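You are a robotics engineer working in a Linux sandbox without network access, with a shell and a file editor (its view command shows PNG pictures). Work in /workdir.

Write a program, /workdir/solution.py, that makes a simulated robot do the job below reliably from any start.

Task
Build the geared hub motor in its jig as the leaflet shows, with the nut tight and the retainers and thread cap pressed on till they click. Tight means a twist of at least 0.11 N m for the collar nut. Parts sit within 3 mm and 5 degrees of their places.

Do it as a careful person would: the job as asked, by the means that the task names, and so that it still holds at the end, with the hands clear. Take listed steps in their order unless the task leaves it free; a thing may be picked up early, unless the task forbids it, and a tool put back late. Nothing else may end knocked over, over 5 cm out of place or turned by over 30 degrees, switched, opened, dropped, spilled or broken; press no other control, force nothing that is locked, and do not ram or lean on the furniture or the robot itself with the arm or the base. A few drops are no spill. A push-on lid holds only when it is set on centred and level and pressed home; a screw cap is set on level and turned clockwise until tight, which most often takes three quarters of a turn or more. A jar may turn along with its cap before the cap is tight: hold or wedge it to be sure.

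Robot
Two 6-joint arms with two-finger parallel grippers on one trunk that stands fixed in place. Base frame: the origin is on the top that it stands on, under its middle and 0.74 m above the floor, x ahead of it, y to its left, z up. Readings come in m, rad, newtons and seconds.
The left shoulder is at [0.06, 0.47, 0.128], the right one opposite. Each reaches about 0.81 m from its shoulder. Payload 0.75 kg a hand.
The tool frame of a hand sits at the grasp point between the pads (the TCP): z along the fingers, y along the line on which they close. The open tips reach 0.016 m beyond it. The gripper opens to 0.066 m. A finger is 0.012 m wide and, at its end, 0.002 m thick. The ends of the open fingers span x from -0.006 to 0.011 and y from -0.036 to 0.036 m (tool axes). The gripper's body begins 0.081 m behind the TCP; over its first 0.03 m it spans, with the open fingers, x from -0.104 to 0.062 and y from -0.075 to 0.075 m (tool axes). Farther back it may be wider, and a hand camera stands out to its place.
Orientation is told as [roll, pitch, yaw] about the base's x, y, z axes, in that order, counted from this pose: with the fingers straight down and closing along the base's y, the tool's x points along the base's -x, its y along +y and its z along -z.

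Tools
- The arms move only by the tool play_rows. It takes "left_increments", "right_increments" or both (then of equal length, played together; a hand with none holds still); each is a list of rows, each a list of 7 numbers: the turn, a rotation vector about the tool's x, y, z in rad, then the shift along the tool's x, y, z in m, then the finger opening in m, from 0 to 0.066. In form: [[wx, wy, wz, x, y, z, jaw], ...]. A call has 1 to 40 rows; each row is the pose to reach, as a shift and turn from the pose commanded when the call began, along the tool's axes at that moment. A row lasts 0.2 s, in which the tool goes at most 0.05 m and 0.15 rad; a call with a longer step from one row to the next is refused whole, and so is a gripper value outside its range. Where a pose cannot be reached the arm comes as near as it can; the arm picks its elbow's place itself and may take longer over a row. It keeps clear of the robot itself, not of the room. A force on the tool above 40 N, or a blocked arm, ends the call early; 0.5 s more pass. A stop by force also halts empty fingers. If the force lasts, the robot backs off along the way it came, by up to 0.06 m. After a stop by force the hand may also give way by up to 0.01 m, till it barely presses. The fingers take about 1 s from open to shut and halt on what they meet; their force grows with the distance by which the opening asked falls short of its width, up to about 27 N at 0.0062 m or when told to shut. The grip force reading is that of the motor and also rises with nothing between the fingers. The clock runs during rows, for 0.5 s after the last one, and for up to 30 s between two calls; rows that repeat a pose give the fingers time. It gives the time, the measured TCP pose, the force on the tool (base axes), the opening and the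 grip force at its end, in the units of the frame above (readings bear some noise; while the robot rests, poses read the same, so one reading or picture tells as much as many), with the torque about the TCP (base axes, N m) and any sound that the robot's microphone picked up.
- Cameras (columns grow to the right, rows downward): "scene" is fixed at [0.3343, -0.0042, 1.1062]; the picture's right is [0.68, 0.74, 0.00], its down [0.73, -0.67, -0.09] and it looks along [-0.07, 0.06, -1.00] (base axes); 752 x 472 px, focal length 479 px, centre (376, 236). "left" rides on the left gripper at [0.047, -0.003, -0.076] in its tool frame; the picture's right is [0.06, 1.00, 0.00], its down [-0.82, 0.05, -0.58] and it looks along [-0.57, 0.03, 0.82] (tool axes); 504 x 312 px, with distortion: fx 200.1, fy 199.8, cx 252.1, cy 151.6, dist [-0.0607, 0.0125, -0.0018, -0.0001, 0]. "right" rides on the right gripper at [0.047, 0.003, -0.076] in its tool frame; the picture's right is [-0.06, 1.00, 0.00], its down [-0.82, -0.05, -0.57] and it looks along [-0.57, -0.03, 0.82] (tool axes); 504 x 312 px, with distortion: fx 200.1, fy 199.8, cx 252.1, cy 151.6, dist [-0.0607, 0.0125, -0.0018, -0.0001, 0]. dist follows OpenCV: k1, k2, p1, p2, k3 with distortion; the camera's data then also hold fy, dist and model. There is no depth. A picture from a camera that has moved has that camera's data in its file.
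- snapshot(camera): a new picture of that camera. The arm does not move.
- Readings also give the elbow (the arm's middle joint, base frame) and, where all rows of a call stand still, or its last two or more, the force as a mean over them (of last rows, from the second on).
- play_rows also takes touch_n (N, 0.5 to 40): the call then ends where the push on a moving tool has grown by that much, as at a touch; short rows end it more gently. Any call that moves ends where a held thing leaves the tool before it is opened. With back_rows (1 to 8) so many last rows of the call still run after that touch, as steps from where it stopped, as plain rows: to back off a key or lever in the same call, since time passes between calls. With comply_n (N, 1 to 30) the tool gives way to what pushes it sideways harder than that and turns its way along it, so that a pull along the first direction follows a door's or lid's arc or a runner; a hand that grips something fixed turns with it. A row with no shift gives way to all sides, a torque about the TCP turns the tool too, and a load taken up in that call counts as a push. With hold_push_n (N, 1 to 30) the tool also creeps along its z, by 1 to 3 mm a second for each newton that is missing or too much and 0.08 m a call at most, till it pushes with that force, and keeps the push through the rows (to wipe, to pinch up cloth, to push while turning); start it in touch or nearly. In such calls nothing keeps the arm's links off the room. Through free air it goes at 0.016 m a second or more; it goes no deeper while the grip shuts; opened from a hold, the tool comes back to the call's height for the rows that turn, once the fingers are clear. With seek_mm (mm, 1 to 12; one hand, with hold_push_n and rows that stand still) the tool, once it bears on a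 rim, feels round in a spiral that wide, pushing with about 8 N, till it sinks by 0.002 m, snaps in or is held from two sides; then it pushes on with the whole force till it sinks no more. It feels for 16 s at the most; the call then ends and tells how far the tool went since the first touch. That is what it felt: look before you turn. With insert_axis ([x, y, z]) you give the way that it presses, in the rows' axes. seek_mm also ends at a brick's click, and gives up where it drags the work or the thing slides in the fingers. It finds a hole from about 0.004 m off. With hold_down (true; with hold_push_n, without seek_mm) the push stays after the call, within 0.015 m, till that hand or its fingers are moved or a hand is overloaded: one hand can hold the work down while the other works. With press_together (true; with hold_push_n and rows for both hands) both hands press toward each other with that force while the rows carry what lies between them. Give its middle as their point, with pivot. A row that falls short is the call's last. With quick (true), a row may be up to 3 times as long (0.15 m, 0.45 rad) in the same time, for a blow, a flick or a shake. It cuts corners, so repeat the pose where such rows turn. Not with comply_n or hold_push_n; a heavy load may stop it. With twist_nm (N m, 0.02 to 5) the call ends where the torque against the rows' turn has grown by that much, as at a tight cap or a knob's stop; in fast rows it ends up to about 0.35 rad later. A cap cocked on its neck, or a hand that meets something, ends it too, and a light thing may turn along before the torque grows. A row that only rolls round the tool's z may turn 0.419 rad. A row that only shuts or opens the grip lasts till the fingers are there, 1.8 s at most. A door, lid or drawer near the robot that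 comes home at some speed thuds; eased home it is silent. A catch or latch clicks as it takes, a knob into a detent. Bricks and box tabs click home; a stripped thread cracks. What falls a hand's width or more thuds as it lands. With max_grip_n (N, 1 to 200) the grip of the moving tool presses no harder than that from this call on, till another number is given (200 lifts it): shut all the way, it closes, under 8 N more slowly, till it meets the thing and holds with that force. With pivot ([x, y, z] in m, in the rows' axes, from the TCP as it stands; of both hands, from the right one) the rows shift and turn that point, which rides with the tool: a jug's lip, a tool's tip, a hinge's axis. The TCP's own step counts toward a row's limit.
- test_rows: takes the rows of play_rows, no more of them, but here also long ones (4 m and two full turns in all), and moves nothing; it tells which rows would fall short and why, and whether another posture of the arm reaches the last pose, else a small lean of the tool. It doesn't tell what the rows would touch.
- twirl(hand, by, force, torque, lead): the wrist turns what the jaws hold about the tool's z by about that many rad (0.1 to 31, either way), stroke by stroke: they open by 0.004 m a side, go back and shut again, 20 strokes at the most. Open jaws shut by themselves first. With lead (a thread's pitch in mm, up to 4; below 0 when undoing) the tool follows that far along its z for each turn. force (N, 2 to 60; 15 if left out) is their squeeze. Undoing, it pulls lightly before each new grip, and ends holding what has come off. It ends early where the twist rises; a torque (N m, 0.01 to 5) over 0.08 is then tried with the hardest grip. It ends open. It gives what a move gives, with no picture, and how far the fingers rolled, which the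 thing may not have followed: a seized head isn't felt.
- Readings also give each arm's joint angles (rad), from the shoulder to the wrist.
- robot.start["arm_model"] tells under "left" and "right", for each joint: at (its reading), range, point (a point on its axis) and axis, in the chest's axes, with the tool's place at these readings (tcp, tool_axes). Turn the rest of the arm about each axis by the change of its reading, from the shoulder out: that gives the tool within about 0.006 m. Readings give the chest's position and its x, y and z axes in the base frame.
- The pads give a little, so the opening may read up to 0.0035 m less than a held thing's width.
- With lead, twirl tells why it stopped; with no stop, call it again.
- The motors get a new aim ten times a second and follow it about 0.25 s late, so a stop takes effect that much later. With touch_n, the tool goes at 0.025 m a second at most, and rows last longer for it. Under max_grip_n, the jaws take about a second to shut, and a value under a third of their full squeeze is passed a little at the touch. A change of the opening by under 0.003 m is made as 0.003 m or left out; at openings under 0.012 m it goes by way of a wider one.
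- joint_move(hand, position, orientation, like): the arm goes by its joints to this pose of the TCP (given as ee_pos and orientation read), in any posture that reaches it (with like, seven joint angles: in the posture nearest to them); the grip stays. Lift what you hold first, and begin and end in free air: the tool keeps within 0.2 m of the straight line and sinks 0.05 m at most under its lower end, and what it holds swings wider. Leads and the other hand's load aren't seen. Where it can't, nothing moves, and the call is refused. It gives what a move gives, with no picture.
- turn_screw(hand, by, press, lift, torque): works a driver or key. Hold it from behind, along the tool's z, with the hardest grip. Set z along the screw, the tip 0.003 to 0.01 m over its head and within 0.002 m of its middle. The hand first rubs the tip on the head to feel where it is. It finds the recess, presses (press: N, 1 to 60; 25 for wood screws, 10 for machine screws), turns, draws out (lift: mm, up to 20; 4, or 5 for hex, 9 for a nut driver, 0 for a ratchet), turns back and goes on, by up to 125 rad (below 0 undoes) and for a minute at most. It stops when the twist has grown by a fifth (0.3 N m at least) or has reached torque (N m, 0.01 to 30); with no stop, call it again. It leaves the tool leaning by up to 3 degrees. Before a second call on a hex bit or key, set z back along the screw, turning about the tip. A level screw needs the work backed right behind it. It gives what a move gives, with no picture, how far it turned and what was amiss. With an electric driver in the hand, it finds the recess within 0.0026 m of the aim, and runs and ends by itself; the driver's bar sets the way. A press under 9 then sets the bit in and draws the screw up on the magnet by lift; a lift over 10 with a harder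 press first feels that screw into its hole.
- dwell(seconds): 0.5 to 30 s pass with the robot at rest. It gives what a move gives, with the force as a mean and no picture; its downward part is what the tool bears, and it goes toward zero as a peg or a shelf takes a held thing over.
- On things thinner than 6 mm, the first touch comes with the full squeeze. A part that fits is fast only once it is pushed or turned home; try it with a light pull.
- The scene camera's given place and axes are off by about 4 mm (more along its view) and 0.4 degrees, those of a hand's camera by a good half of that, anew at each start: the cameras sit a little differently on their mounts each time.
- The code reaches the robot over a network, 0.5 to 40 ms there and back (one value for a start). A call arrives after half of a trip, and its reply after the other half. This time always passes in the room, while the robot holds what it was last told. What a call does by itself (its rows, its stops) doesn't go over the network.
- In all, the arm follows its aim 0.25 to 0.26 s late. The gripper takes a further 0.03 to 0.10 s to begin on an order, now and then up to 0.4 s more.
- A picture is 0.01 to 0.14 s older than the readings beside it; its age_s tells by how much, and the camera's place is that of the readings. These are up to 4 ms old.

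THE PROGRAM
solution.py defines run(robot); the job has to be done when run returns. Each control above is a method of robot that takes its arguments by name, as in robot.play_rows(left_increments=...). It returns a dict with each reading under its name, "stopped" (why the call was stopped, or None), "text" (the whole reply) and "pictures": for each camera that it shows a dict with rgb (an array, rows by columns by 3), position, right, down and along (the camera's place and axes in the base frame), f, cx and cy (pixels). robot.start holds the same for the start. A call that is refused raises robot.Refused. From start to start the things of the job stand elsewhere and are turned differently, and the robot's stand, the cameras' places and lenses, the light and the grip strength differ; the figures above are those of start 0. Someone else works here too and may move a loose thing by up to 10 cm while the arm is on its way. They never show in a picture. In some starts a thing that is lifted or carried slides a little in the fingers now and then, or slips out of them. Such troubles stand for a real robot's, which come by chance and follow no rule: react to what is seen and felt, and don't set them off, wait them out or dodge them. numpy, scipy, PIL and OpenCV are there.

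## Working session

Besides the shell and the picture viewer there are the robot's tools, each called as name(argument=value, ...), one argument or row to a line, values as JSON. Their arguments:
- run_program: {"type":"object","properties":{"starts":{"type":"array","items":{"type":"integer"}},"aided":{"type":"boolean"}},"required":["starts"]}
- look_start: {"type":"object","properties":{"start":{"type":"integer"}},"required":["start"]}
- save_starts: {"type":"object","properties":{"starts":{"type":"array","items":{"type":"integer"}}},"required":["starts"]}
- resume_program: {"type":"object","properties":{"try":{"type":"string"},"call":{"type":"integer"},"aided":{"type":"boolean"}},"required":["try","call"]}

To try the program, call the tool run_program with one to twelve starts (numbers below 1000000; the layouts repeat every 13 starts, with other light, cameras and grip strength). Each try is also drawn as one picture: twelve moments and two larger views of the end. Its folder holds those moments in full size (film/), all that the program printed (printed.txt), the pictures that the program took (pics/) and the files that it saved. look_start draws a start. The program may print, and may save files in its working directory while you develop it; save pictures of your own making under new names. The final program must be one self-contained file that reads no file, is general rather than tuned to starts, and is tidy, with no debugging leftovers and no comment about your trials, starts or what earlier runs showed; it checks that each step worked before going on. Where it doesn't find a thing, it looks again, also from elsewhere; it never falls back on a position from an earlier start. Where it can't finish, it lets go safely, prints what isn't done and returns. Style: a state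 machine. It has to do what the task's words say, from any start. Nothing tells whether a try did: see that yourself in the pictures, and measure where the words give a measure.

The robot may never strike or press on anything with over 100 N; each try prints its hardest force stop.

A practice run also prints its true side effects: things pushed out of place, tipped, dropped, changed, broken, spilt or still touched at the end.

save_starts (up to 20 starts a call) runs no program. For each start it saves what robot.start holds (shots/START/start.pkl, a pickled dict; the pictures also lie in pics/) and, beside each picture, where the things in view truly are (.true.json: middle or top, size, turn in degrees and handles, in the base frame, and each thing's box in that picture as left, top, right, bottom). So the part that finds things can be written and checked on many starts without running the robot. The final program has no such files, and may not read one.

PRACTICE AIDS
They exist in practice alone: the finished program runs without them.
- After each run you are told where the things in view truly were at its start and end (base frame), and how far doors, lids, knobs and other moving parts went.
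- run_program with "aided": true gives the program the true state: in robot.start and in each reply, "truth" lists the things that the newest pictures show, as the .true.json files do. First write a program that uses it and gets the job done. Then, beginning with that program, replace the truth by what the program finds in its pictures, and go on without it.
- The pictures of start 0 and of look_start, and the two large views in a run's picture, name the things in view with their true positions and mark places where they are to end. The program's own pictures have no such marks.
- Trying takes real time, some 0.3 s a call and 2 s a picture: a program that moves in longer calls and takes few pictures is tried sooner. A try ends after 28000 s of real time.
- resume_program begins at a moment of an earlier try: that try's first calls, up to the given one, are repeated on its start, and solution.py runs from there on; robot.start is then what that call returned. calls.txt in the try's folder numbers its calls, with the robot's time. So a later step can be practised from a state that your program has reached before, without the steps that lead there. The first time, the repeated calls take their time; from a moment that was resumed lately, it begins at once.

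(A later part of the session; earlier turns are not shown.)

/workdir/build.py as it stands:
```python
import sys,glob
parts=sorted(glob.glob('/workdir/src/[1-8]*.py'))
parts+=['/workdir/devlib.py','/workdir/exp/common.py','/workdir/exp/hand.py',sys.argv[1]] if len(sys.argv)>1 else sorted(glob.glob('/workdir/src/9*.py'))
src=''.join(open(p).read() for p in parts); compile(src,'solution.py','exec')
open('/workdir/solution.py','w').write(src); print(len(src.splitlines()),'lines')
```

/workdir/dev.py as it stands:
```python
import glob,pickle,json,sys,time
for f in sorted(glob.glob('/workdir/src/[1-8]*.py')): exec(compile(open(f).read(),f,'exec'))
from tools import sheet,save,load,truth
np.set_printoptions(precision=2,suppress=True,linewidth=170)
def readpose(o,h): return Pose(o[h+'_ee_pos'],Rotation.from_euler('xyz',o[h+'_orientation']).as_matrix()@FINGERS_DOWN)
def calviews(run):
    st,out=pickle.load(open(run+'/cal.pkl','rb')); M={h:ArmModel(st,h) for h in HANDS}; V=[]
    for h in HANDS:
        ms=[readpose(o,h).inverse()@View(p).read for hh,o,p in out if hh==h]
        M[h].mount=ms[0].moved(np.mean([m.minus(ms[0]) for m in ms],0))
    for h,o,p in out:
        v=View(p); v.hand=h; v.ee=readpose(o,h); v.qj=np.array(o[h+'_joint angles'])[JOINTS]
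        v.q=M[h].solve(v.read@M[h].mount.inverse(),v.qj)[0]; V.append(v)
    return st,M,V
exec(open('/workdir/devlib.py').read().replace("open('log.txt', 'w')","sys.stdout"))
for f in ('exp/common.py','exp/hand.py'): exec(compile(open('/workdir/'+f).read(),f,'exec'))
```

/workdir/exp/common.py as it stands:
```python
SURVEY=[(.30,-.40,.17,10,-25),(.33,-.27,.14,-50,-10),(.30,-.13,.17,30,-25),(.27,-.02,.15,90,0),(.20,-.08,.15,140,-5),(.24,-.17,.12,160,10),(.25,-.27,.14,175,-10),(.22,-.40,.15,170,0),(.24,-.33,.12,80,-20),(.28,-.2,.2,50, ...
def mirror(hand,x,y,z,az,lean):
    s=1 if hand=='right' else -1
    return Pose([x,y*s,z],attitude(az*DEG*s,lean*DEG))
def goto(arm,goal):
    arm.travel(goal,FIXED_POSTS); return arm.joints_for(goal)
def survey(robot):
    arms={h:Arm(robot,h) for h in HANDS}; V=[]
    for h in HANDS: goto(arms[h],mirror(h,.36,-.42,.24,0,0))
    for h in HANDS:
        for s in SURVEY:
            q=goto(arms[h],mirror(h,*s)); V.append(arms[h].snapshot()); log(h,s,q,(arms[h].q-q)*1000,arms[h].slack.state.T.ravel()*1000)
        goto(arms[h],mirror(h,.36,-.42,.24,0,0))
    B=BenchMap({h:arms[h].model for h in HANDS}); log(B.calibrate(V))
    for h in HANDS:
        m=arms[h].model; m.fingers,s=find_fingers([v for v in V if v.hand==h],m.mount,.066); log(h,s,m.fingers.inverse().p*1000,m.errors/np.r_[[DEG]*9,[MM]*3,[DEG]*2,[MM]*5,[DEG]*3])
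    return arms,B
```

```bash
cd /workdir && ls && wc -l src/* exp/common.py exp/hand.py devlib.py dev.py build.py && cat src/10_geometry.py src/20_model.py
```

```text
build.py
cam.py
dev.py
devlib.py
exp
fing.py
fing2.py
fit1.py
kin.py
lib0.py
mv.py
pics
prof.py
prof2.py
prof3.py
refine.py
runs
sfm.py
shots
solution.py
src
src_old
start0
t1.py
t10.py
t11.py
t12.py
t13.py
t14.py
t15.py
t16.py
t17.py
t18.py
t19.py
t2.py
t20.py
t21.py
t22.py
t23.py
t24.py
t25.py
t26.py
t3.py
t4.py
t5.py
t6.py
t7.py
t8.py
t9.py
tools.py
v
  169 src/10_geometry.py
  236 src/20_model.py
  175 src/30_edges.py
  114 src/35_shapes.py
   97 src/37_find.py
   67 src/40_space.py
  262 src/50_arm.py
   17 exp/common.py
  384 exp/hand.py
   40 devlib.py
   16 dev.py
    5 build.py
 1582 total
import copy

import cv2
import numpy as np
from scipy.spatial.transform import Rotation

MM = 1e-3
DEG = np.pi / 180
UP = np.array([0.0, 0.0, 1.0])
HANDS = ("left", "right")
JOINTS = [0, 1, 3, 4, 5, 6]
FINGERS_DOWN = np.diag([-1.0, 1.0, -1.0])


# ---------------------------------------------------------------- geometry

def turn(vector):
    """Rotation matrix of a rotation vector."""
    return cv2.Rodrigues(np.asarray(vector, float).reshape(3, 1))[0]


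def turn_of(matrix):
    """Rotation vector of a rotation matrix."""
    return Rotation.from_matrix(matrix).as_rotvec()


def unit(vector):
    return vector / np.linalg.norm(vector, axis=-1, keepdims=True)


def wrap(angle, period=2 * np.pi):
    return (angle + period / 2) % period - period / 2


def angle_about(axis, a, b):
    """The turn about an axis that takes direction a towards direction b."""
    return np.arctan2(np.linalg.det([axis, a, b]), a @ b - (axis @ a) * (axis @ b))


def heading(angle):
    return np.array([np.cos(angle), np.sin(angle), 0.0])


def at_height(point, z):
    return np.array([point[0], point[1], z])


def attitude(azimuth, lean=0.0):
    """Tool axes with the camera facing azimuth; a positive lean tips the fingers that way."""
    return turn(UP * azimuth) @ turn([0, -lean, 0]) @ FINGERS_DOWN


def azimuth_of(pose):
    return np.arctan2(pose.R[1, 1], pose.R[0, 1]) - np.pi / 2


def yaw_of(pose):
    return np.arctan2(pose.R[1, 0], pose.R[0, 0])


def tilt_of(pose):
    return np.arccos(np.clip(pose.R[2, 2], -1, 1))


def upright(point, yaw=0.0):
    return Pose(point, turn(UP * yaw))


def raised(pose, by):
    return pose.moved(UP * by)


class Pose:
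    """A rigid frame: origin p, axes in the columns of R."""

    def __init__(self, p=(0, 0, 0), R=None):
        self.p = np.array(p, float)
        self.R = np.eye(3) if R is None else np.array(R, float)

    def __matmul__(self, other):
        return Pose(self.p + self.R @ other.p, self.R @ other.R)

    def inverse(self):
        return Pose(-self.R.T @ self.p, self.R.T)

    def apply(self, points):
        return np.asarray(points) @ self.R.T + self.p

    def local(self, points):
        return (np.asarray(points) - self.p) @ self.R

    def moved(self, step):
        """Shifted by step[:3] and turned about its origin by step[3:], in the outer axes."""
        return Pose(self.p + step[:3], turn(step[3:6]) @ self.R if len(step) > 3 else self.R)

    def minus(self, other):
        """The step that takes the other pose to this one."""
        return np.r_[self.p - other.p, turn_of(self.R @ other.R.T)]


def slopes(function, size, step=1e-5):
    """Value and Jacobian of a vector function at zero."""
    value = function(np.zeros(size))
    return value, np.stack([(function(e * step) - value) / step for e in np.eye(size)], -1)


class View:
    """A picture with its lens and the camera's pose (axes: right, down, along)."""

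    def __init__(self, picture):
        self.rgb = np.ascontiguousarray(picture["rgb"])
        self.focal = np.array([picture["f"], picture.get("fy", picture["f"])])
        self.centre = np.array([picture["cx"], picture["cy"]])
        self.dist = np.array(picture.get("dist", np.zeros(5)), float)
        left, _, right = np.linalg.svd(np.array([picture[k] for k in ("right", "down", "along")]).T)
        self.read = Pose(picture["position"], left @ right)
        self.pose = self.read
        self.blurred = None
        self.covered = np.zeros(self.rgb.shape[:2], np.uint8)

    def smooth(self):
        if self.blurred is None:
            self.blurred = cv2.GaussianBlur(self.rgb.astype(np.float32), (0, 0), 0.6)
        return self.blurred

    def gradient(self):
        return np.dstack([cv2.Sobel(self.smooth(), -1, *order, scale=1 / 8) for order in ((1, 0), (0, 1))])

    def bend(self, x, y):
        k1, k2, p1, p2, k3 = self.dist.tolist()
        r2 = np.minimum(x * x + y * y, 3.0)
        gain = 1 + r2 * (k1 + r2 * (k2 + r2 * k3))
        return (x * gain + 2 * p1 * x * y + p2 * (r2 + 2 * x * x),
                y * gain + p1 * (r2 + 2 * y * y) + 2 * p2 * x * y)

    def pixels(self, points):
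        local = self.pose.local(points)
        depth = np.maximum(local[..., 2], 1e-4)
        return np.stack(self.bend(local[..., 0] / depth, local[..., 1] / depth), -1) * self.focal + self.centre

    def rays(self, pixels):
        """Directions of pixels in the camera's own axes, with unit depth."""
        seen = (np.asarray(pixels, float) - self.centre) / self.focal
        flat = seen.copy()
        for _ in range(10):
            flat += seen - np.stack(self.bend(flat[..., 0], flat[..., 1]), -1)
        return np.concatenate([flat, np.ones_like(flat[..., :1])], -1)

    def on_level(self, pixels, z):
        rays = self.rays(pixels) @ self.pose.R.T
        return self.pose.p + rays * ((z - self.pose.p[2]) / rays[..., 2:])

    def sees(self, points, margin=3):
        """Which of the points lie in the picture and clear of the fingers."""
        pixels = np.rint(self.pixels(points)).astype(int)
        inside = np.clip(pixels, margin, np.array(self.covered.shape[::-1]) - 1 - margin)
        return (pixels == inside).all(-1) & (self.covered[inside[..., 1], inside[..., 0]] == 0)


def sample(image, pixels, mode=cv2.INTER_LINEAR):
    """Image values at an array of pixel positions."""
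    grid = np.asarray(pixels, np.float32)
    flat = grid.reshape(-1, grid.shape[-2], 2)
    return cv2.remap(image, flat, None, mode).reshape(grid.shape[:-1] + image.shape[2:])


def level_grid(low, high, pitch, z):
    xs, ys = np.arange(low[0], high[0], pitch), np.arange(low[1], high[1], pitch)
    return np.stack(np.broadcast_arrays(xs[:, None], ys[None], z), -1)


# ---------------------------------------------------------------- arm model and self-calibration

CAMERA_ON_HAND = np.array([0.047, 0.0, -0.076])
LINK_MASSES = (0.8, 0.32, 0.4, 0.12, 0.55)
ERROR_SPREAD = np.r_[np.array([0.6, 0.6, 0.6, 3, 3, 4]) * DEG,   # joint offsets
                     np.array([0.08, 0.15, 0.3]) * DEG,          # bending per N m
                     [2 * MM] * 3, [0.3 * DEG] * 2,              # place of the arm's foot
                     [1 * MM] * 2,                               # link lengths
                     [4 * MM] * 3, [0.3 * DEG] * 3]              # camera mount
READING_NOISE = np.r_[[0.2 * MM] * 3, [0.05 * DEG] * 3]
FEATURE_NOISE = 0.6 / 200
MAP_PITCH = 0.8 * MM
BENCH_LOW, BENCH_HIGH = np.array([-0.10, -0.56]), np.array([0.43, 0.56])


class ArmModel:
    """Kinematics of one arm, and the errors that lie between its readings and its true pose."""

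    def __init__(self, start, hand):
        model = start["arm_model"][hand]
        chest = np.array(start["chest position"])
        left, _, right = np.linalg.svd(np.array(model["tool_axes"]).T)
        self.home = np.array(model["at"])[JOINTS]
        self.limits = np.array(model["range"])[JOINTS]
        self.points = np.array(model["point"])[JOINTS] + chest
        self.axes = unit(np.array(model["axis"])[JOINTS])
        self.tool = Pose(np.array(model["tcp"]) + chest, left @ right)
        self.errors = np.zeros(len(ERROR_SPREAD))
        self.certainty = np.diag(ERROR_SPREAD ** -2.0)
        self.mount = Pose(CAMERA_ON_HAND)
        self.fingers = Pose()

    def chain(self, q):
        """Tool pose, joint points and joint axes."""
        frame, points, axes = Pose(), [], []
        for point, axis, angle in zip(self.points, self.axes, q - self.home):
            points.append(frame.apply(point))
            axes.append(frame.R @ axis)
            R = turn(axis * angle)
            frame = frame @ Pose(point - R @ point, R)
        return frame @ self.tool, np.array(points), np.array(axes)

    def forward(self, q):
        return self.chain(q)[0]

    def jacobian(self, q, point=None):
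        tool, points, axes = self.chain(q)
        return np.vstack([np.cross(axes, (tool.p if point is None else point) - points).T, axes.T])

    def solve(self, goal, q, forward=None):
        """Joint angles near q that give the goal, and the distance that remains."""
        q = np.array(q, float)
        for _ in range(50):
            gap = goal.minus((forward or self.forward)(q))
            if np.abs(gap).max() < 2e-6:
                break
            J = self.jacobian(q)
            step = np.linalg.solve(J.T @ J + 1e-6 * np.eye(6), J.T @ gap)
            q += step * min(1.0, 0.3 / np.abs(step).max())
        return q, np.abs(gap).max()

    def rough_joints(self, goal):
        """Joint angles for a true pose of the hand in closed form, and the places of the elbow and the wrist."""
        shoulder, axes = self.points[1], self.axes
        upper, fore = self.points[2] - shoulder, self.points[4] - self.points[2]
        span = goal.apply(self.tool.local(self.points[4])) - shoulder
        bend = np.arccos(np.clip((span @ span - upper @ upper - fore @ fore) / 2 / np.sqrt(upper @ upper * (fore @ fore)), -1, 1))
        turns = np.zeros(6)
        turns[0] = angle_about(axes[0], upper + fore, span)
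        before = angle_about(axes[2], upper, fore)
        turns[2] = np.sign(before) * bend - before
        waist, elbow = turn(axes[0] * turns[0]), turn(axes[2] * turns[2])
        turns[1] = angle_about(axes[1], upper + elbow @ fore, span @ waist)
        lifted = waist @ turn(axes[1] * turns[1])
        wrist = (lifted @ elbow).T @ goal.R @ self.tool.R.T
        before = angle_about(axes[4], axes[3], axes[5])
        turns[4] = np.sign(before) * np.arccos(np.clip(axes[3] @ wrist @ axes[5], -1, 1)) - before
        nod = turn(axes[4] * turns[4])
        turns[3] = angle_about(axes[3], nod @ axes[5], wrist @ axes[5])
        turns[5] = angle_about(axes[5], axes[4], wrist @ axes[4] @ turn(axes[3] * turns[3]) @ nod)
        return wrap(self.home + turns - self.errors[:6]), shoulder + lifted @ upper, shoulder + span

    def weight_torques(self, q):
        """The torque that the arm's own weight puts on each joint."""
        tool, points, axes = self.chain(q)
        centres = np.vstack([(points[1:5] + points[2:6]) / 2, tool.apply([-0.012, 0, -0.09])])
        levers = np.triu(np.ones((6, 5)), -1)[..., None] * (centres - points[:, None]) * np.array(LINK_MASSES)[:, None]
        moments = 9.81 * levers.sum(1)
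        return moments[:, 0] * axes[:, 1] - moments[:, 1] * axes[:, 0]

    def true_tool(self, q, errors=None):
        e = self.errors if errors is None else errors
        bent = q + e[:6]
        bent[[1, 2, 4]] += e[6:9] * self.weight_torques(q)[[1, 2, 4]]
        tool, points, _ = self.chain(bent)
        tool.p += e[14] * unit(points[2] - points[1]) + e[15] * unit(points[4] - points[2])
        tip = turn([e[12], e[13], 0])
        return Pose(points[0] - tip @ points[0] + e[9:12], tip) @ tool

    def true_camera(self, q, errors=None):
        e = self.errors if errors is None else errors
        return self.true_tool(q, e) @ self.mount.moved(e[16:22])

    def true_hand(self, q):
        """True pose of the grasp point between the finger pads."""
        return self.true_camera(q) @ self.fingers


def bench_mask(rgb):
    """Pixels that show the green bench top."""
    red, green, blue = cv2.split(cv2.GaussianBlur(rgb, (0, 0), 1).astype(np.float32) + 1)
    mask = ((green > 1.1 * red) & (green > 1.03 * blue) & (green > 60)).astype(np.uint8)
    return cv2.erode(cv2.morphologyEx(mask, cv2.MORPH_CLOSE, np.ones((3, 3))), np.ones((7, 7)))


def bench_features(view):
    """Stains on the bench top: their rays in the view and their descriptors seen from above."""
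    foot = view.pose.p[:2]
    reach = min(0.36, 2.0 * view.pose.p[2])
    low, high = np.maximum(foot - reach, BENCH_LOW), np.minimum(foot + reach, BENCH_HIGH)
    grid = level_grid(low, high, MAP_PITCH, 0.0).astype(np.float32)
    pixels = view.pixels(grid)
    shade = sample(np.log(view.rgb[..., 1].astype(np.float32) + 5), pixels, cv2.INTER_CUBIC)
    mask = sample(bench_mask(view.rgb), pixels, cv2.INTER_NEAREST)
    mask = (mask * (np.linalg.norm(grid[..., :2] - foot, axis=-1) < reach)).astype(np.float32)
    ground = cv2.GaussianBlur(shade * mask, (0, 0), 10) / (cv2.GaussianBlur(mask, (0, 0), 10) + 1e-4)
    image = np.clip(128 + 400 * cv2.GaussianBlur((shade - ground) * mask, (0, 0), 1.2), 0, 255).astype(np.uint8)
    sift = cv2.SIFT_create(contrastThreshold=0.02)
    found = {k.pt: k for k in sift.detect(image, cv2.erode(mask.astype(np.uint8), np.ones((7, 7)))) if k.size < 18}
    keys = sorted(found.values(), key=lambda k: -k.response)[:350]
    if not keys:
        return np.zeros((0, 3)), np.zeros((0, 128), np.float32)
    for key in keys:
        key.angle = 0
    keys, descriptors = sift.compute(image, keys)
    flat = low + (np.array([k.pt[::-1] for k in keys]) - 0.25) * MAP_PITCH
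    local = view.pose.local(np.c_[flat, np.zeros(len(flat))])
    return local / local[:, 2:], descriptors


def on_bench(pose, rays):
    rays = rays @ pose.R.T
    return pose.p - rays * (pose.p[2] / rays[:, 2:])


def match_features(a, b, radius):
    """Index pairs of the stains that two views share."""
    if min(len(a.stains), len(b.stains)) < 8:
        return [], []
    here, there = (on_bench(v.pose, v.stains)[:, :2] for v in (a, b))
    unlike = (a.looks ** 2).sum(1)[:, None] + (b.looks ** 2).sum(1) - 2 * a.looks @ b.looks.T
    unlike[np.linalg.norm(here[:, None] - there, axis=-1) > radius] = np.inf
    best = unlike.argmin(1)
    i = np.flatnonzero((unlike.argmin(0)[best] == np.arange(len(best))) & (unlike.min(1) < 230 ** 2))
    if len(i) < 9:
        return [], []
    _, inliers = cv2.findHomography(here[i] / MM, there[best[i]] / MM, cv2.RANSAC, 1.2)
    i = i[inliers[:, 0] > 0] if inliers is not None and inliers.sum() >= 9 else i[:0]
    return i, best[i]


class BenchMap:
    """The bench top's stains; views that share them give true camera poses and the arms' errors."""

    def __init__(self, models):
        self.models = models
        self.views = []

    def calibrate(self, views):
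        """Adjust all survey views and both arm models together."""
        for radius in (0.06, 0.004):
            for view in views:
                view.stains, view.looks = bench_features(view)
            links = [(a, b, *match_features(a, b, radius)) for n, a in enumerate(views) for b in views[:n]]
            links = [link for link in links if len(link[2])]
            result = self.adjust(views, links, (8, 8, 4, 2, 1, 1, 1), keep=radius < 0.01)
        self.views = list(views)
        return result

    def locate(self, view):
        """Refine a new view's pose on the map, and the model of its arm with it."""
        view.stains, view.looks = bench_features(view)
        links = [(old, view, *match_features(old, view, 0.006)) for old in self.views]
        links = sorted((link for link in links if len(link[2])), key=lambda link: -len(link[2]))[:4]
        return self.adjust([view], links, (3, 1, 1), keep=True) if links else (0, 0.0)

    def adjust(self, views, links, scales, keep):
        hands = sorted({view.hand for view in views})
        count = len(ERROR_SPREAD)
        slots = {id(view): np.arange(6) + 6 * n for n, view in enumerate(views)}
        slots.update({hand: np.arange(count) + 6 * len(views) + count * n for n, hand in enumerate(hands)})
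        size = 6 * len(views) + count * len(hands)
        errors = {hand: self.models[hand].errors.copy() for hand in hands}
        misses = np.zeros(0)
        for scale in scales:
            normal, pull, misses = np.zeros((size, size)), np.zeros(size), [np.zeros(0)]

            def add(index, J, value, weight):
                normal[np.ix_(index, index)] += J.T @ (J * weight[:, None])
                pull[index] -= J.T @ (weight * value)

            for hand in hands:
                model = self.models[hand]
                normal[np.ix_(slots[hand], slots[hand])] += model.certainty
                pull[slots[hand]] -= model.certainty @ (errors[hand] - model.errors)
            for view in views:
                model, e = self.models[view.hand], errors[view.hand]
                gap, J = slopes(lambda d: view.pose.minus(model.true_camera(view.q, e + d)), count)
                add(np.r_[slots[id(view)], slots[view.hand]], np.c_[np.eye(6), J], gap, READING_NOISE ** -2.0)
            for a, b, i, j in links:
                def transfer(d):
                    seen = b.pose.moved(d[6:]).local(on_bench(a.pose.moved(d[:6]), a.stains[i]))
                    return (seen[:, :2] / seen[:, 2:] - b.stains[j, :2]).ravel()

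                gap, J = slopes(transfer, 12)
                miss = np.linalg.norm(gap.reshape(-1, 2), axis=1) / FEATURE_NOISE
                weight = np.repeat(FEATURE_NOISE ** -2 / (1 + (miss / scale) ** 2), 2)
                misses.append(miss)
                if id(a) in slots:
                    add(np.r_[slots[id(a)], slots[id(b)]], J, gap, weight)
                else:
                    add(slots[id(b)], J[:, 6:], gap, weight)
            step = np.linalg.solve(normal, pull)
            for view in views:
                view.pose = view.pose.moved(step[slots[id(view)]])
            for hand in hands:
                errors[hand] += step[slots[hand]]
        if keep:
            spread = np.linalg.inv(normal)
            for hand in hands:
                self.models[hand].errors = errors[hand]
                self.models[hand].certainty = np.linalg.inv(spread[np.ix_(slots[hand], slots[hand])])
        misses = np.concatenate(misses)
        return len(misses), np.median(misses) if len(misses) else 0.0
```

```bash
cd /workdir && cat src/30_edges.py src/35_shapes.py
```

```text
# ---------------------------------------------------------------- fitting outlines to pictures

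EDGE_STEP = 0.25
EDGE_NOISE = 0.35


class Outline:
    """Points on a body's edges, their tangents, and the change of colour towards the tangent's right."""

    def __init__(self, points, tangents, contrasts):
        self.points = np.asarray(points, float)
        self.tangents = np.broadcast_to(tangents, self.points.shape)
        self.contrasts = np.broadcast_to(contrasts, self.points.shape)

    def only(self, keep):
        return Outline(self.points[keep], self.tangents[keep], self.contrasts[keep])

    @staticmethod
    def join(outlines):
        return Outline(*(np.vstack([getattr(o, name) for o in outlines])
                         for name in ("points", "tangents", "contrasts")))

    def project(self, view, pose):
        """Pixels and unit normals in a view."""
        pixels = view.pixels(pose.apply(self.points))
        along = unit(view.pixels(pose.apply(self.points + 1e-5 * self.tangents)) - pixels + 1e-12)
        return pixels, np.c_[-along[:, 1], along[:, 0]]


def segment(start, end, count, contrast):
    start, end = np.asarray(start, float), np.asarray(end, float)
    return Outline(np.linspace(start, end, count), unit(end - start), contrast)


def expected_part(change, contrasts):
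    """How much of a change of colour is the expected one; no contrast means that any will do."""
    return np.where(contrasts.any(-1), (change * contrasts).sum(-1), np.linalg.norm(change, axis=-1) / 3 ** 0.5)


def edge_strengths(view, pixels, normals, contrasts, reach):
    """Offsets along the normals and the strength of the expected edge at each."""
    offsets = np.arange(-reach - 0.75, reach + 0.76, EDGE_STEP)
    lines = pixels[:, None] + offsets[:, None] * normals[:, None]
    aside = 0.8 * np.c_[normals[:, 1], -normals[:, 0]][:, None]
    colours = sum(sample(view.smooth(), lines + k * aside, cv2.INTER_CUBIC) for k in (-1, 0, 1)) / 3
    return offsets[2:-2], expected_part(colours[:, 4:] - colours[:, :-4], contrasts[:, None])


def find_edges(view, pixels, normals, contrasts, reach):
    """The best edge near each pixel and a weight for it."""
    offsets, strength = edge_strengths(view, pixels, normals, contrasts, reach)
    middle = strength[:, 1:-1]
    peaks = (middle >= strength[:, :-2]) & (middle > strength[:, 2:])
    merit = peaks * np.maximum(middle, 0) * np.exp(-0.7 * (offsets[1:-1] / reach) ** 2)
    rows, best = np.arange(len(pixels)), merit.argmax(1) + 1
    before, peak, after = (strength[rows, best + k] for k in (-1, 0, 1))
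    shift = offsets[best] + EDGE_STEP * np.clip(0.5 * (before - after) / (before - 2 * peak + after - 1e-9), -1, 1)
    weight = (merit.max(1) > 0) * np.clip((peak - 3) / 9, 0, 1)
    return pixels + shift[:, None] * normals, weight


class Fit:
    """A body's pose fitted to edges. The columns of freedom are its likely steps away from the guess."""

    def __init__(self, views, outline_of, guess, freedom, reaches=(3, 2, 1.5, 1.5), start=0.0):
        amounts = np.zeros(freedom.shape[1]) + start
        self.support, self.count = 0.0, 0
        for reach in reaches:
            pose = guess.moved(freedom @ amounts)
            seen = []
            for view in views:
                outline = outline_of(view, pose)
                if len(outline.points):
                    pixels, normals = outline.project(view, pose)
                    seen.append((view, outline.points, normals,
                                 *find_edges(view, pixels, normals, outline.contrasts, reach)))
            if not seen:
                break
            weight = np.concatenate([entry[4] for entry in seen])

            def misses(step):
                trial = guess.moved(freedom @ (amounts + step))
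                return np.concatenate([((view.pixels(trial.apply(points)) - found) * normals).sum(1)
                                       for view, points, normals, found, _ in seen])

            miss, J = slopes(misses, len(amounts), 1e-3)
            step = np.zeros(len(amounts))
            for scale in np.geomspace(reach, 0.3 * reach, 5):
                trust = weight / (1 + ((miss + J @ step) / scale) ** 2) ** 2 / EDGE_NOISE ** 2 / 4
                normal = J.T @ (J * trust[:, None]) + np.eye(len(amounts))
                step = -np.linalg.solve(normal, J.T @ (trust * miss) + amounts)
            amounts = amounts + step
            self.count = len(miss)
            self.support = np.mean(weight * (np.abs(miss + J @ step) < 0.6))
        self.pose = guess.moved(freedom @ amounts)
        self.merit = self.support - 0.006 * amounts @ amounts


def edge_merits(views, outline_of, guess, steps):
    """For each step away from the guess, how well the outline then lies on edges."""
    turns = Rotation.from_rotvec(steps[:, 3:]).as_matrix() @ guess.R
    merits = [np.zeros((len(steps), 1))]
    for view in views:
        outline = outline_of(view, guess)
        outline = outline.only(slice(None, None, len(outline.points) // 120 + 1))
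        if len(outline.points):
            pixels, ahead = (view.pixels(points @ turns.transpose(0, 2, 1) + (guess.p + steps[:, None, :3]))
                             for points in (outline.points, outline.points + 1e-4 * outline.tangents))
            along, slope = unit(ahead - pixels + 1e-12), sample(view.gradient(), pixels)
            change = slope[..., 3:] * along[..., :1] - slope[..., :3] * along[..., 1:]
            merits.append(np.tanh(expected_part(change, outline.contrasts) / 10))
    return np.hstack(merits).mean(1)


def best_fit(views, outline_of, guesses, freedom, tries=600):
    """The best of the fits that begin at the most promising ones of many poses round the guesses."""
    amounts = np.random.default_rng(0).normal(0, 1.2, (tries, freedom.shape[1])) * (np.arange(tries) > 0)[:, None]
    merits = np.array([edge_merits(views, outline_of, guess, amounts @ freedom.T) for guess in guesses])
    merits -= 0.006 * (amounts ** 2).sum(1)
    fits = []
    for _ in range(4):
        n, best = np.unravel_index(merits.argmax(), merits.shape)
        fits.append(Fit(views, outline_of, guesses[n], freedom, (2.5, 1.5, 1.5), amounts[best]))
        merits[n, np.linalg.norm(amounts - amounts[best], axis=1) < 0.5] = -np.inf
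    return max(fits, key=lambda fit: fit.merit)


def freedom(shift, twist=(0, 0, 0), axes=np.eye(3), lever=(0, 0, 0)):
    """Likely shifts along and turns about the given axes, as steps of a pose that lies a lever off the pivot."""
    steps = np.kron(np.eye(2), axes) * np.r_[shift, twist]
    steps[:3] += np.cross(steps[3:].T, lever).T
    return steps[:, steps.any(0)]


FINGER_EDGES = np.array([[[14.22, 12.04, -8], [9.89, 3.34, 13]],
                         [[7, 0, 15.9], [1.5, 0, 15.7]],
                         [[-1.34, 0.23, 13], [-13.44, 3.57, -20]]]) * MM


FINGER_BLOCKS = np.array([[[9.3, 0, 16], [9.3, 2.2, 16], [0, 0, 16], [0, 2.2, 16],
                           [20, 5, -40], [20, 24, -40], [-22, 5, -42], [-22, 24, -42]],
                          [[24, 6, -37], [24, 25, -37], [27, 7, -50], [27, 26, -50],
                           [18, 7, -68], [18, 27, -68], [-24, 6, -56], [-24, 26, -56]]]) * MM


def cover_fingers(view, hand, width):
    """Mark the pixels that the fingers hide."""
    for block in FINGER_BLOCKS:
        for side in (-1, 1):
            corners = (block + [0, width / 2, 0]) * [1, side, 1]
            points = np.linspace(corners[:, None], corners, 8).reshape(-1, 3)
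            pixels = np.clip(view.pixels(hand.apply(points)), -900, 1400)
            cv2.fillConvexPoly(view.covered, cv2.convexHull(np.int32(np.rint(pixels))), 1)
    view.covered = cv2.dilate(view.covered, np.ones((5, 5), np.uint8))


def finger_outline(width):
    edges = []
    for side in (-1, 1):
        for ends, count in zip(FINGER_EDGES, (20, 8, 24)):
            start, end = ((ends + [0, width / 2, 0]) * [1, side, 1])[::side]
            edges.append(segment(start, end, count, [0, 1, 0]))
    return Outline.join(edges)


def find_fingers(views, mount, width):
    """The hand's pose in its camera's axes, from the open fingers' outline in the mean of some views."""
    mean = copy.copy(views[0])
    mean.rgb, mean.blurred = np.mean([view.rgb for view in views], 0), None
    mean.pose = Pose(CAMERA_ON_HAND + [0, mount.p[1], 0], mount.R)
    outline = finger_outline(width)
    fit = Fit([mean], lambda view, pose: outline, Pose(), freedom([3 * MM] * 3, [0.3 * DEG] * 3), (14, 7, 3, 1.5, 1.5))
    return mean.pose.inverse() @ fit.pose, fit.support


# ---------------------------------------------------------------- the parts' shapes (mm, from the middle of the underside)

ANY = np.zeros(3)
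LIGHT = np.array([1, 1, 1]) / 3
PALE = np.array([0.6, 0, 0.4])
RED = np.array([0.7, -0.5, -0.2])
YELLOW = np.array([0.6, 0.1, -0.7])
BLUE = np.array([-0.2, -0.5, 0.7])


def circle(radius, z, inside, centre=(0, 0)):
    """A level circle; inside is the colour that grows across it towards its middle."""
    angles = np.linspace(0, 2 * np.pi, 8 if radius < 2 else 24 if radius < 8.1 else 48 if radius < 25 else 90, endpoint=False)
    out = np.c_[np.cos(angles), np.sin(angles), 0 * angles]
    return Outline((radius * out + [*centre, z]) * MM, np.cross(UP, out), -inside)


def polygon(sides, across, z, inside):
    """A level regular polygon with one flat facing y."""
    corners = [heading((2 * n - 1) * np.pi / sides + np.pi / 2) * across / 2 / np.cos(np.pi / sides) + UP * z
               for n in range(sides + 1)]
    return Outline.join([segment((0.85 * a + 0.15 * b) * MM, (0.15 * a + 0.85 * b) * MM, 7, -inside)
                         for a, b in zip(corners, corners[1:])])


def rectangle(x0, x1, y0, y1, z, inside):
    corners = np.array([[x1, y0, z], [x1, y1, z], [x0, y1, z], [x0, y0, z], [x1, y0, z]]) * MM
    return Outline.join([segment(0.9 * a + 0.1 * b, 0.1 * a + 0.9 * b, int(np.linalg.norm(b - a) / 0.006) + 4, -inside)
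                         for a, b in zip(corners, corners[1:])])


class Shape:
    """Tubes (bore, radius, bottom, top) that make up a body, its edges, and flanks that show as a silhouette."""

    def __init__(self, tubes, edges, flanks=()):
        self.tubes = np.array(tubes, float) * MM
        self.edges, self.flanks = Outline.join(edges), flanks
        self.radius, self.height = self.tubes[:, 1].max(), self.tubes[:, 3].max()

    def hides(self, points, eye):
        """Which of the points lie behind the body; all in the body's own axes."""
        bore, radius, bottom, top = (self.tubes + np.array([1, -1, 1, -1]) * 0.2 * MM).T[..., None]
        way = unit(eye - points) + 1e-9
        first, last = np.maximum(np.sort([(z - points[:, 2]) / way[:, 2] for z in (bottom, top)], 0), 0.7 * MM)
        nearest = np.clip(-(points * way)[:, :2].sum(1) / (way[:, :2] ** 2).sum(1), first, last)
        r = np.linalg.norm(points[:, :2] + np.array([nearest, first, last])[..., None] * way[:, :2], axis=-1)
        return ((last > first) & (r[0] < radius) & (r.max(0) > bore)).any(0)

    def outline(self, view, pose):
        eye = pose.local(view.pose.p)
        pieces = [self.edges]
        for radius, bottom, top, inside, *centre in self.flanks:
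            middle = np.array([*(centre or (0, 0)), 0]) * MM
            gap = (eye - middle)[:2]
            if np.linalg.norm(gap) > 2 * radius * MM:
                for side in (-1, 1):
                    foot = middle + radius * MM * heading(
                        np.arctan2(gap[1], gap[0]) + side * np.arccos(radius * MM / np.linalg.norm(gap)))
                    ends = [foot + UP * bottom * MM, foot + UP * top * MM][::side]
                    pieces.append(segment(*ends, int(np.clip((top - bottom) / 1.5, 4, 30)), -inside))
        outline = Outline.join(pieces)
        outline = outline.only(view.sees(pose.apply(outline.points)))
        return outline.only(~self.hides(outline.points, eye))


PIN_CIRCLE, PIN_TOP = 30.0, 29.0
PINS = [PIN_CIRCLE * heading(n * 120 * DEG)[:2] for n in range(3)]

SHAPES = {
    "jig": Shape([(48, 65.4, 32, 40), (57.4, 65.4, 40, 44), (0, 13.5, 8, 37.5)],
                 [circle(48, 39.9, -YELLOW), circle(48, 32, -YELLOW), circle(65.4, 43.6, YELLOW), circle(65.4, 32.2, YELLOW),
                  polygon(4, 27.1, 37.5, LIGHT), polygon(4, 14.9, 37.5, -LIGHT), rectangle(-75, 75, -75, 75, 8, -LIGHT)]),
    "holder": Shape([(0, 13, 8, 33)],
                    [rectangle(-32.5, 32.5, -32.5, 135, 8, PALE), polygon(4, 27, 33, ANY)]),
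    "stand": Shape([(0, 5.4, 8, 20)],
                   [rectangle(-24, 24, -24, 24, 8, PALE)]),
    "drive cover": Shape([(9, 57, 0, 5), (9, 50.8, 5, 9.8), (16.1, 20.5, 9.8, 18)],
                         [circle(57, 4.5, PALE), circle(50.8, 9.6, ANY), circle(9, 9.8, -PALE), circle(20.5, 17.7, ANY)]),
    "bearing": Shape([(6.2, 16, 0, 10)],
                     [circle(9.2, 10, -RED), circle(12.8, 10, RED), circle(15.7, 9.8, PALE)]),
    "axle": Shape([(0, 6, 0, 186), (0, 8.5, 48, 51)],
                  [circle(8.4, 50.7, -LIGHT), circle(8.4, 48.3, -LIGHT)],
                  [(5.9, 30, 45, ANY), (5.9, 55, 105, ANY), (5.9, 107, 157, ANY), (5.9, 160, 183, ANY)]),
    "carrier": Shape([(6.1, 42, 0, 10), (6.1, 8, 10, 38)],
                     [circle(41.9, 9.4, ANY), circle(18.8, 10, -LIGHT), circle(20.2, 10, LIGHT), circle(6.1, 38, -LIGHT)]
                     + [circle(3.7, PIN_TOP - 1, LIGHT, pin) for pin in PINS],
                     [(3.8, 13, 26, ANY, *pin) for pin in PINS]),
    "gear": Shape([(4, 17, 0, 12)],
                  [circle(7.2, 12, LIGHT), circle(9.4, 12, -LIGHT), circle(4.3, 11.7, -LIGHT), circle(16.6, 12, PALE)]),
    "retainer": Shape([(0, 7, 0, 9)],
                      [circle(6.9, 8.5, RED), circle(6.9, 0.4, RED)], [(7, 1, 8, RED)]),
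    "bell": Shape([(8.8, 45, 22, 26.5), (38.7, 45, 26.5, 51)],
                  [circle(44.8, 50.6, YELLOW), circle(8.8, 26.5, -YELLOW), circle(38.7, 26.5, YELLOW), circle(44.8, 22.3, YELLOW)]),
    "stator": Shape([(6.1, 37.5, 2, 20), (6.1, 13, 0, 38)],
                    [circle(12.3, 38, LIGHT), circle(6.5, 37.8, -LIGHT), circle(37.4, 20, -LIGHT), circle(37.4, 2, -LIGHT)]),
    "shell": Shape([(52, 57, 0, 91), (57, 67, 79, 82), (57, 67, 9, 12), (48.5, 52, 27, 42)],
                   [circle(66.85, 81, -LIGHT), circle(66.85, 10, -LIGHT), circle(56.8, 90.8, LIGHT), circle(52.2, 91, -LIGHT),
                    circle(51.5, 1.5, LIGHT), circle(48.4, 26.5, -LIGHT)]
                   + [circle(1.3, 82, LIGHT, 62 * heading(n * 20 * DEG)[:2]) for n in range(18)]),
    "top cover": Shape([(13.7, 57, 0, 6), (16, 21, 6, 16)],
                       [circle(56.8, 5.7, BLUE), circle(20.8, 15.8, ANY), circle(13.7, 5.8, -BLUE)]),
    "seal": Shape([(6, 18, 0, 9)],
                  [circle(17.9, 8.6, -LIGHT), circle(17.9, 0.3, -LIGHT), circle(6.2, 8.6, ANY)], [(18, 1, 8, -LIGHT)]),
    "spacer": Shape([(6.2, 10, 0, 14)],
                    [circle(9.8, 13.8, YELLOW), circle(6.5, 13.6, -YELLOW)], [(10, 1, 12, YELLOW)]),
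    "washer": Shape([(6.9, 15, 0, 4)],
                    [circle(14.8, 3.8, ANY), circle(7, 3.9, -LIGHT)]),
    "nut": Shape([(5.5, 12, 0, 2.5), (5.5, 10.5, 2.5, 13.5)],
                 [polygon(6, 20.6, 13.5, PALE), polygon(6, 10.8, 13.5, -PALE)]),
    "cap": Shape([(0, 9, 0, 14)],
                 [circle(8.9, 13.4, YELLOW), circle(8.9, 0.4, YELLOW)], [(9, 1, 13, YELLOW)]),
}
```

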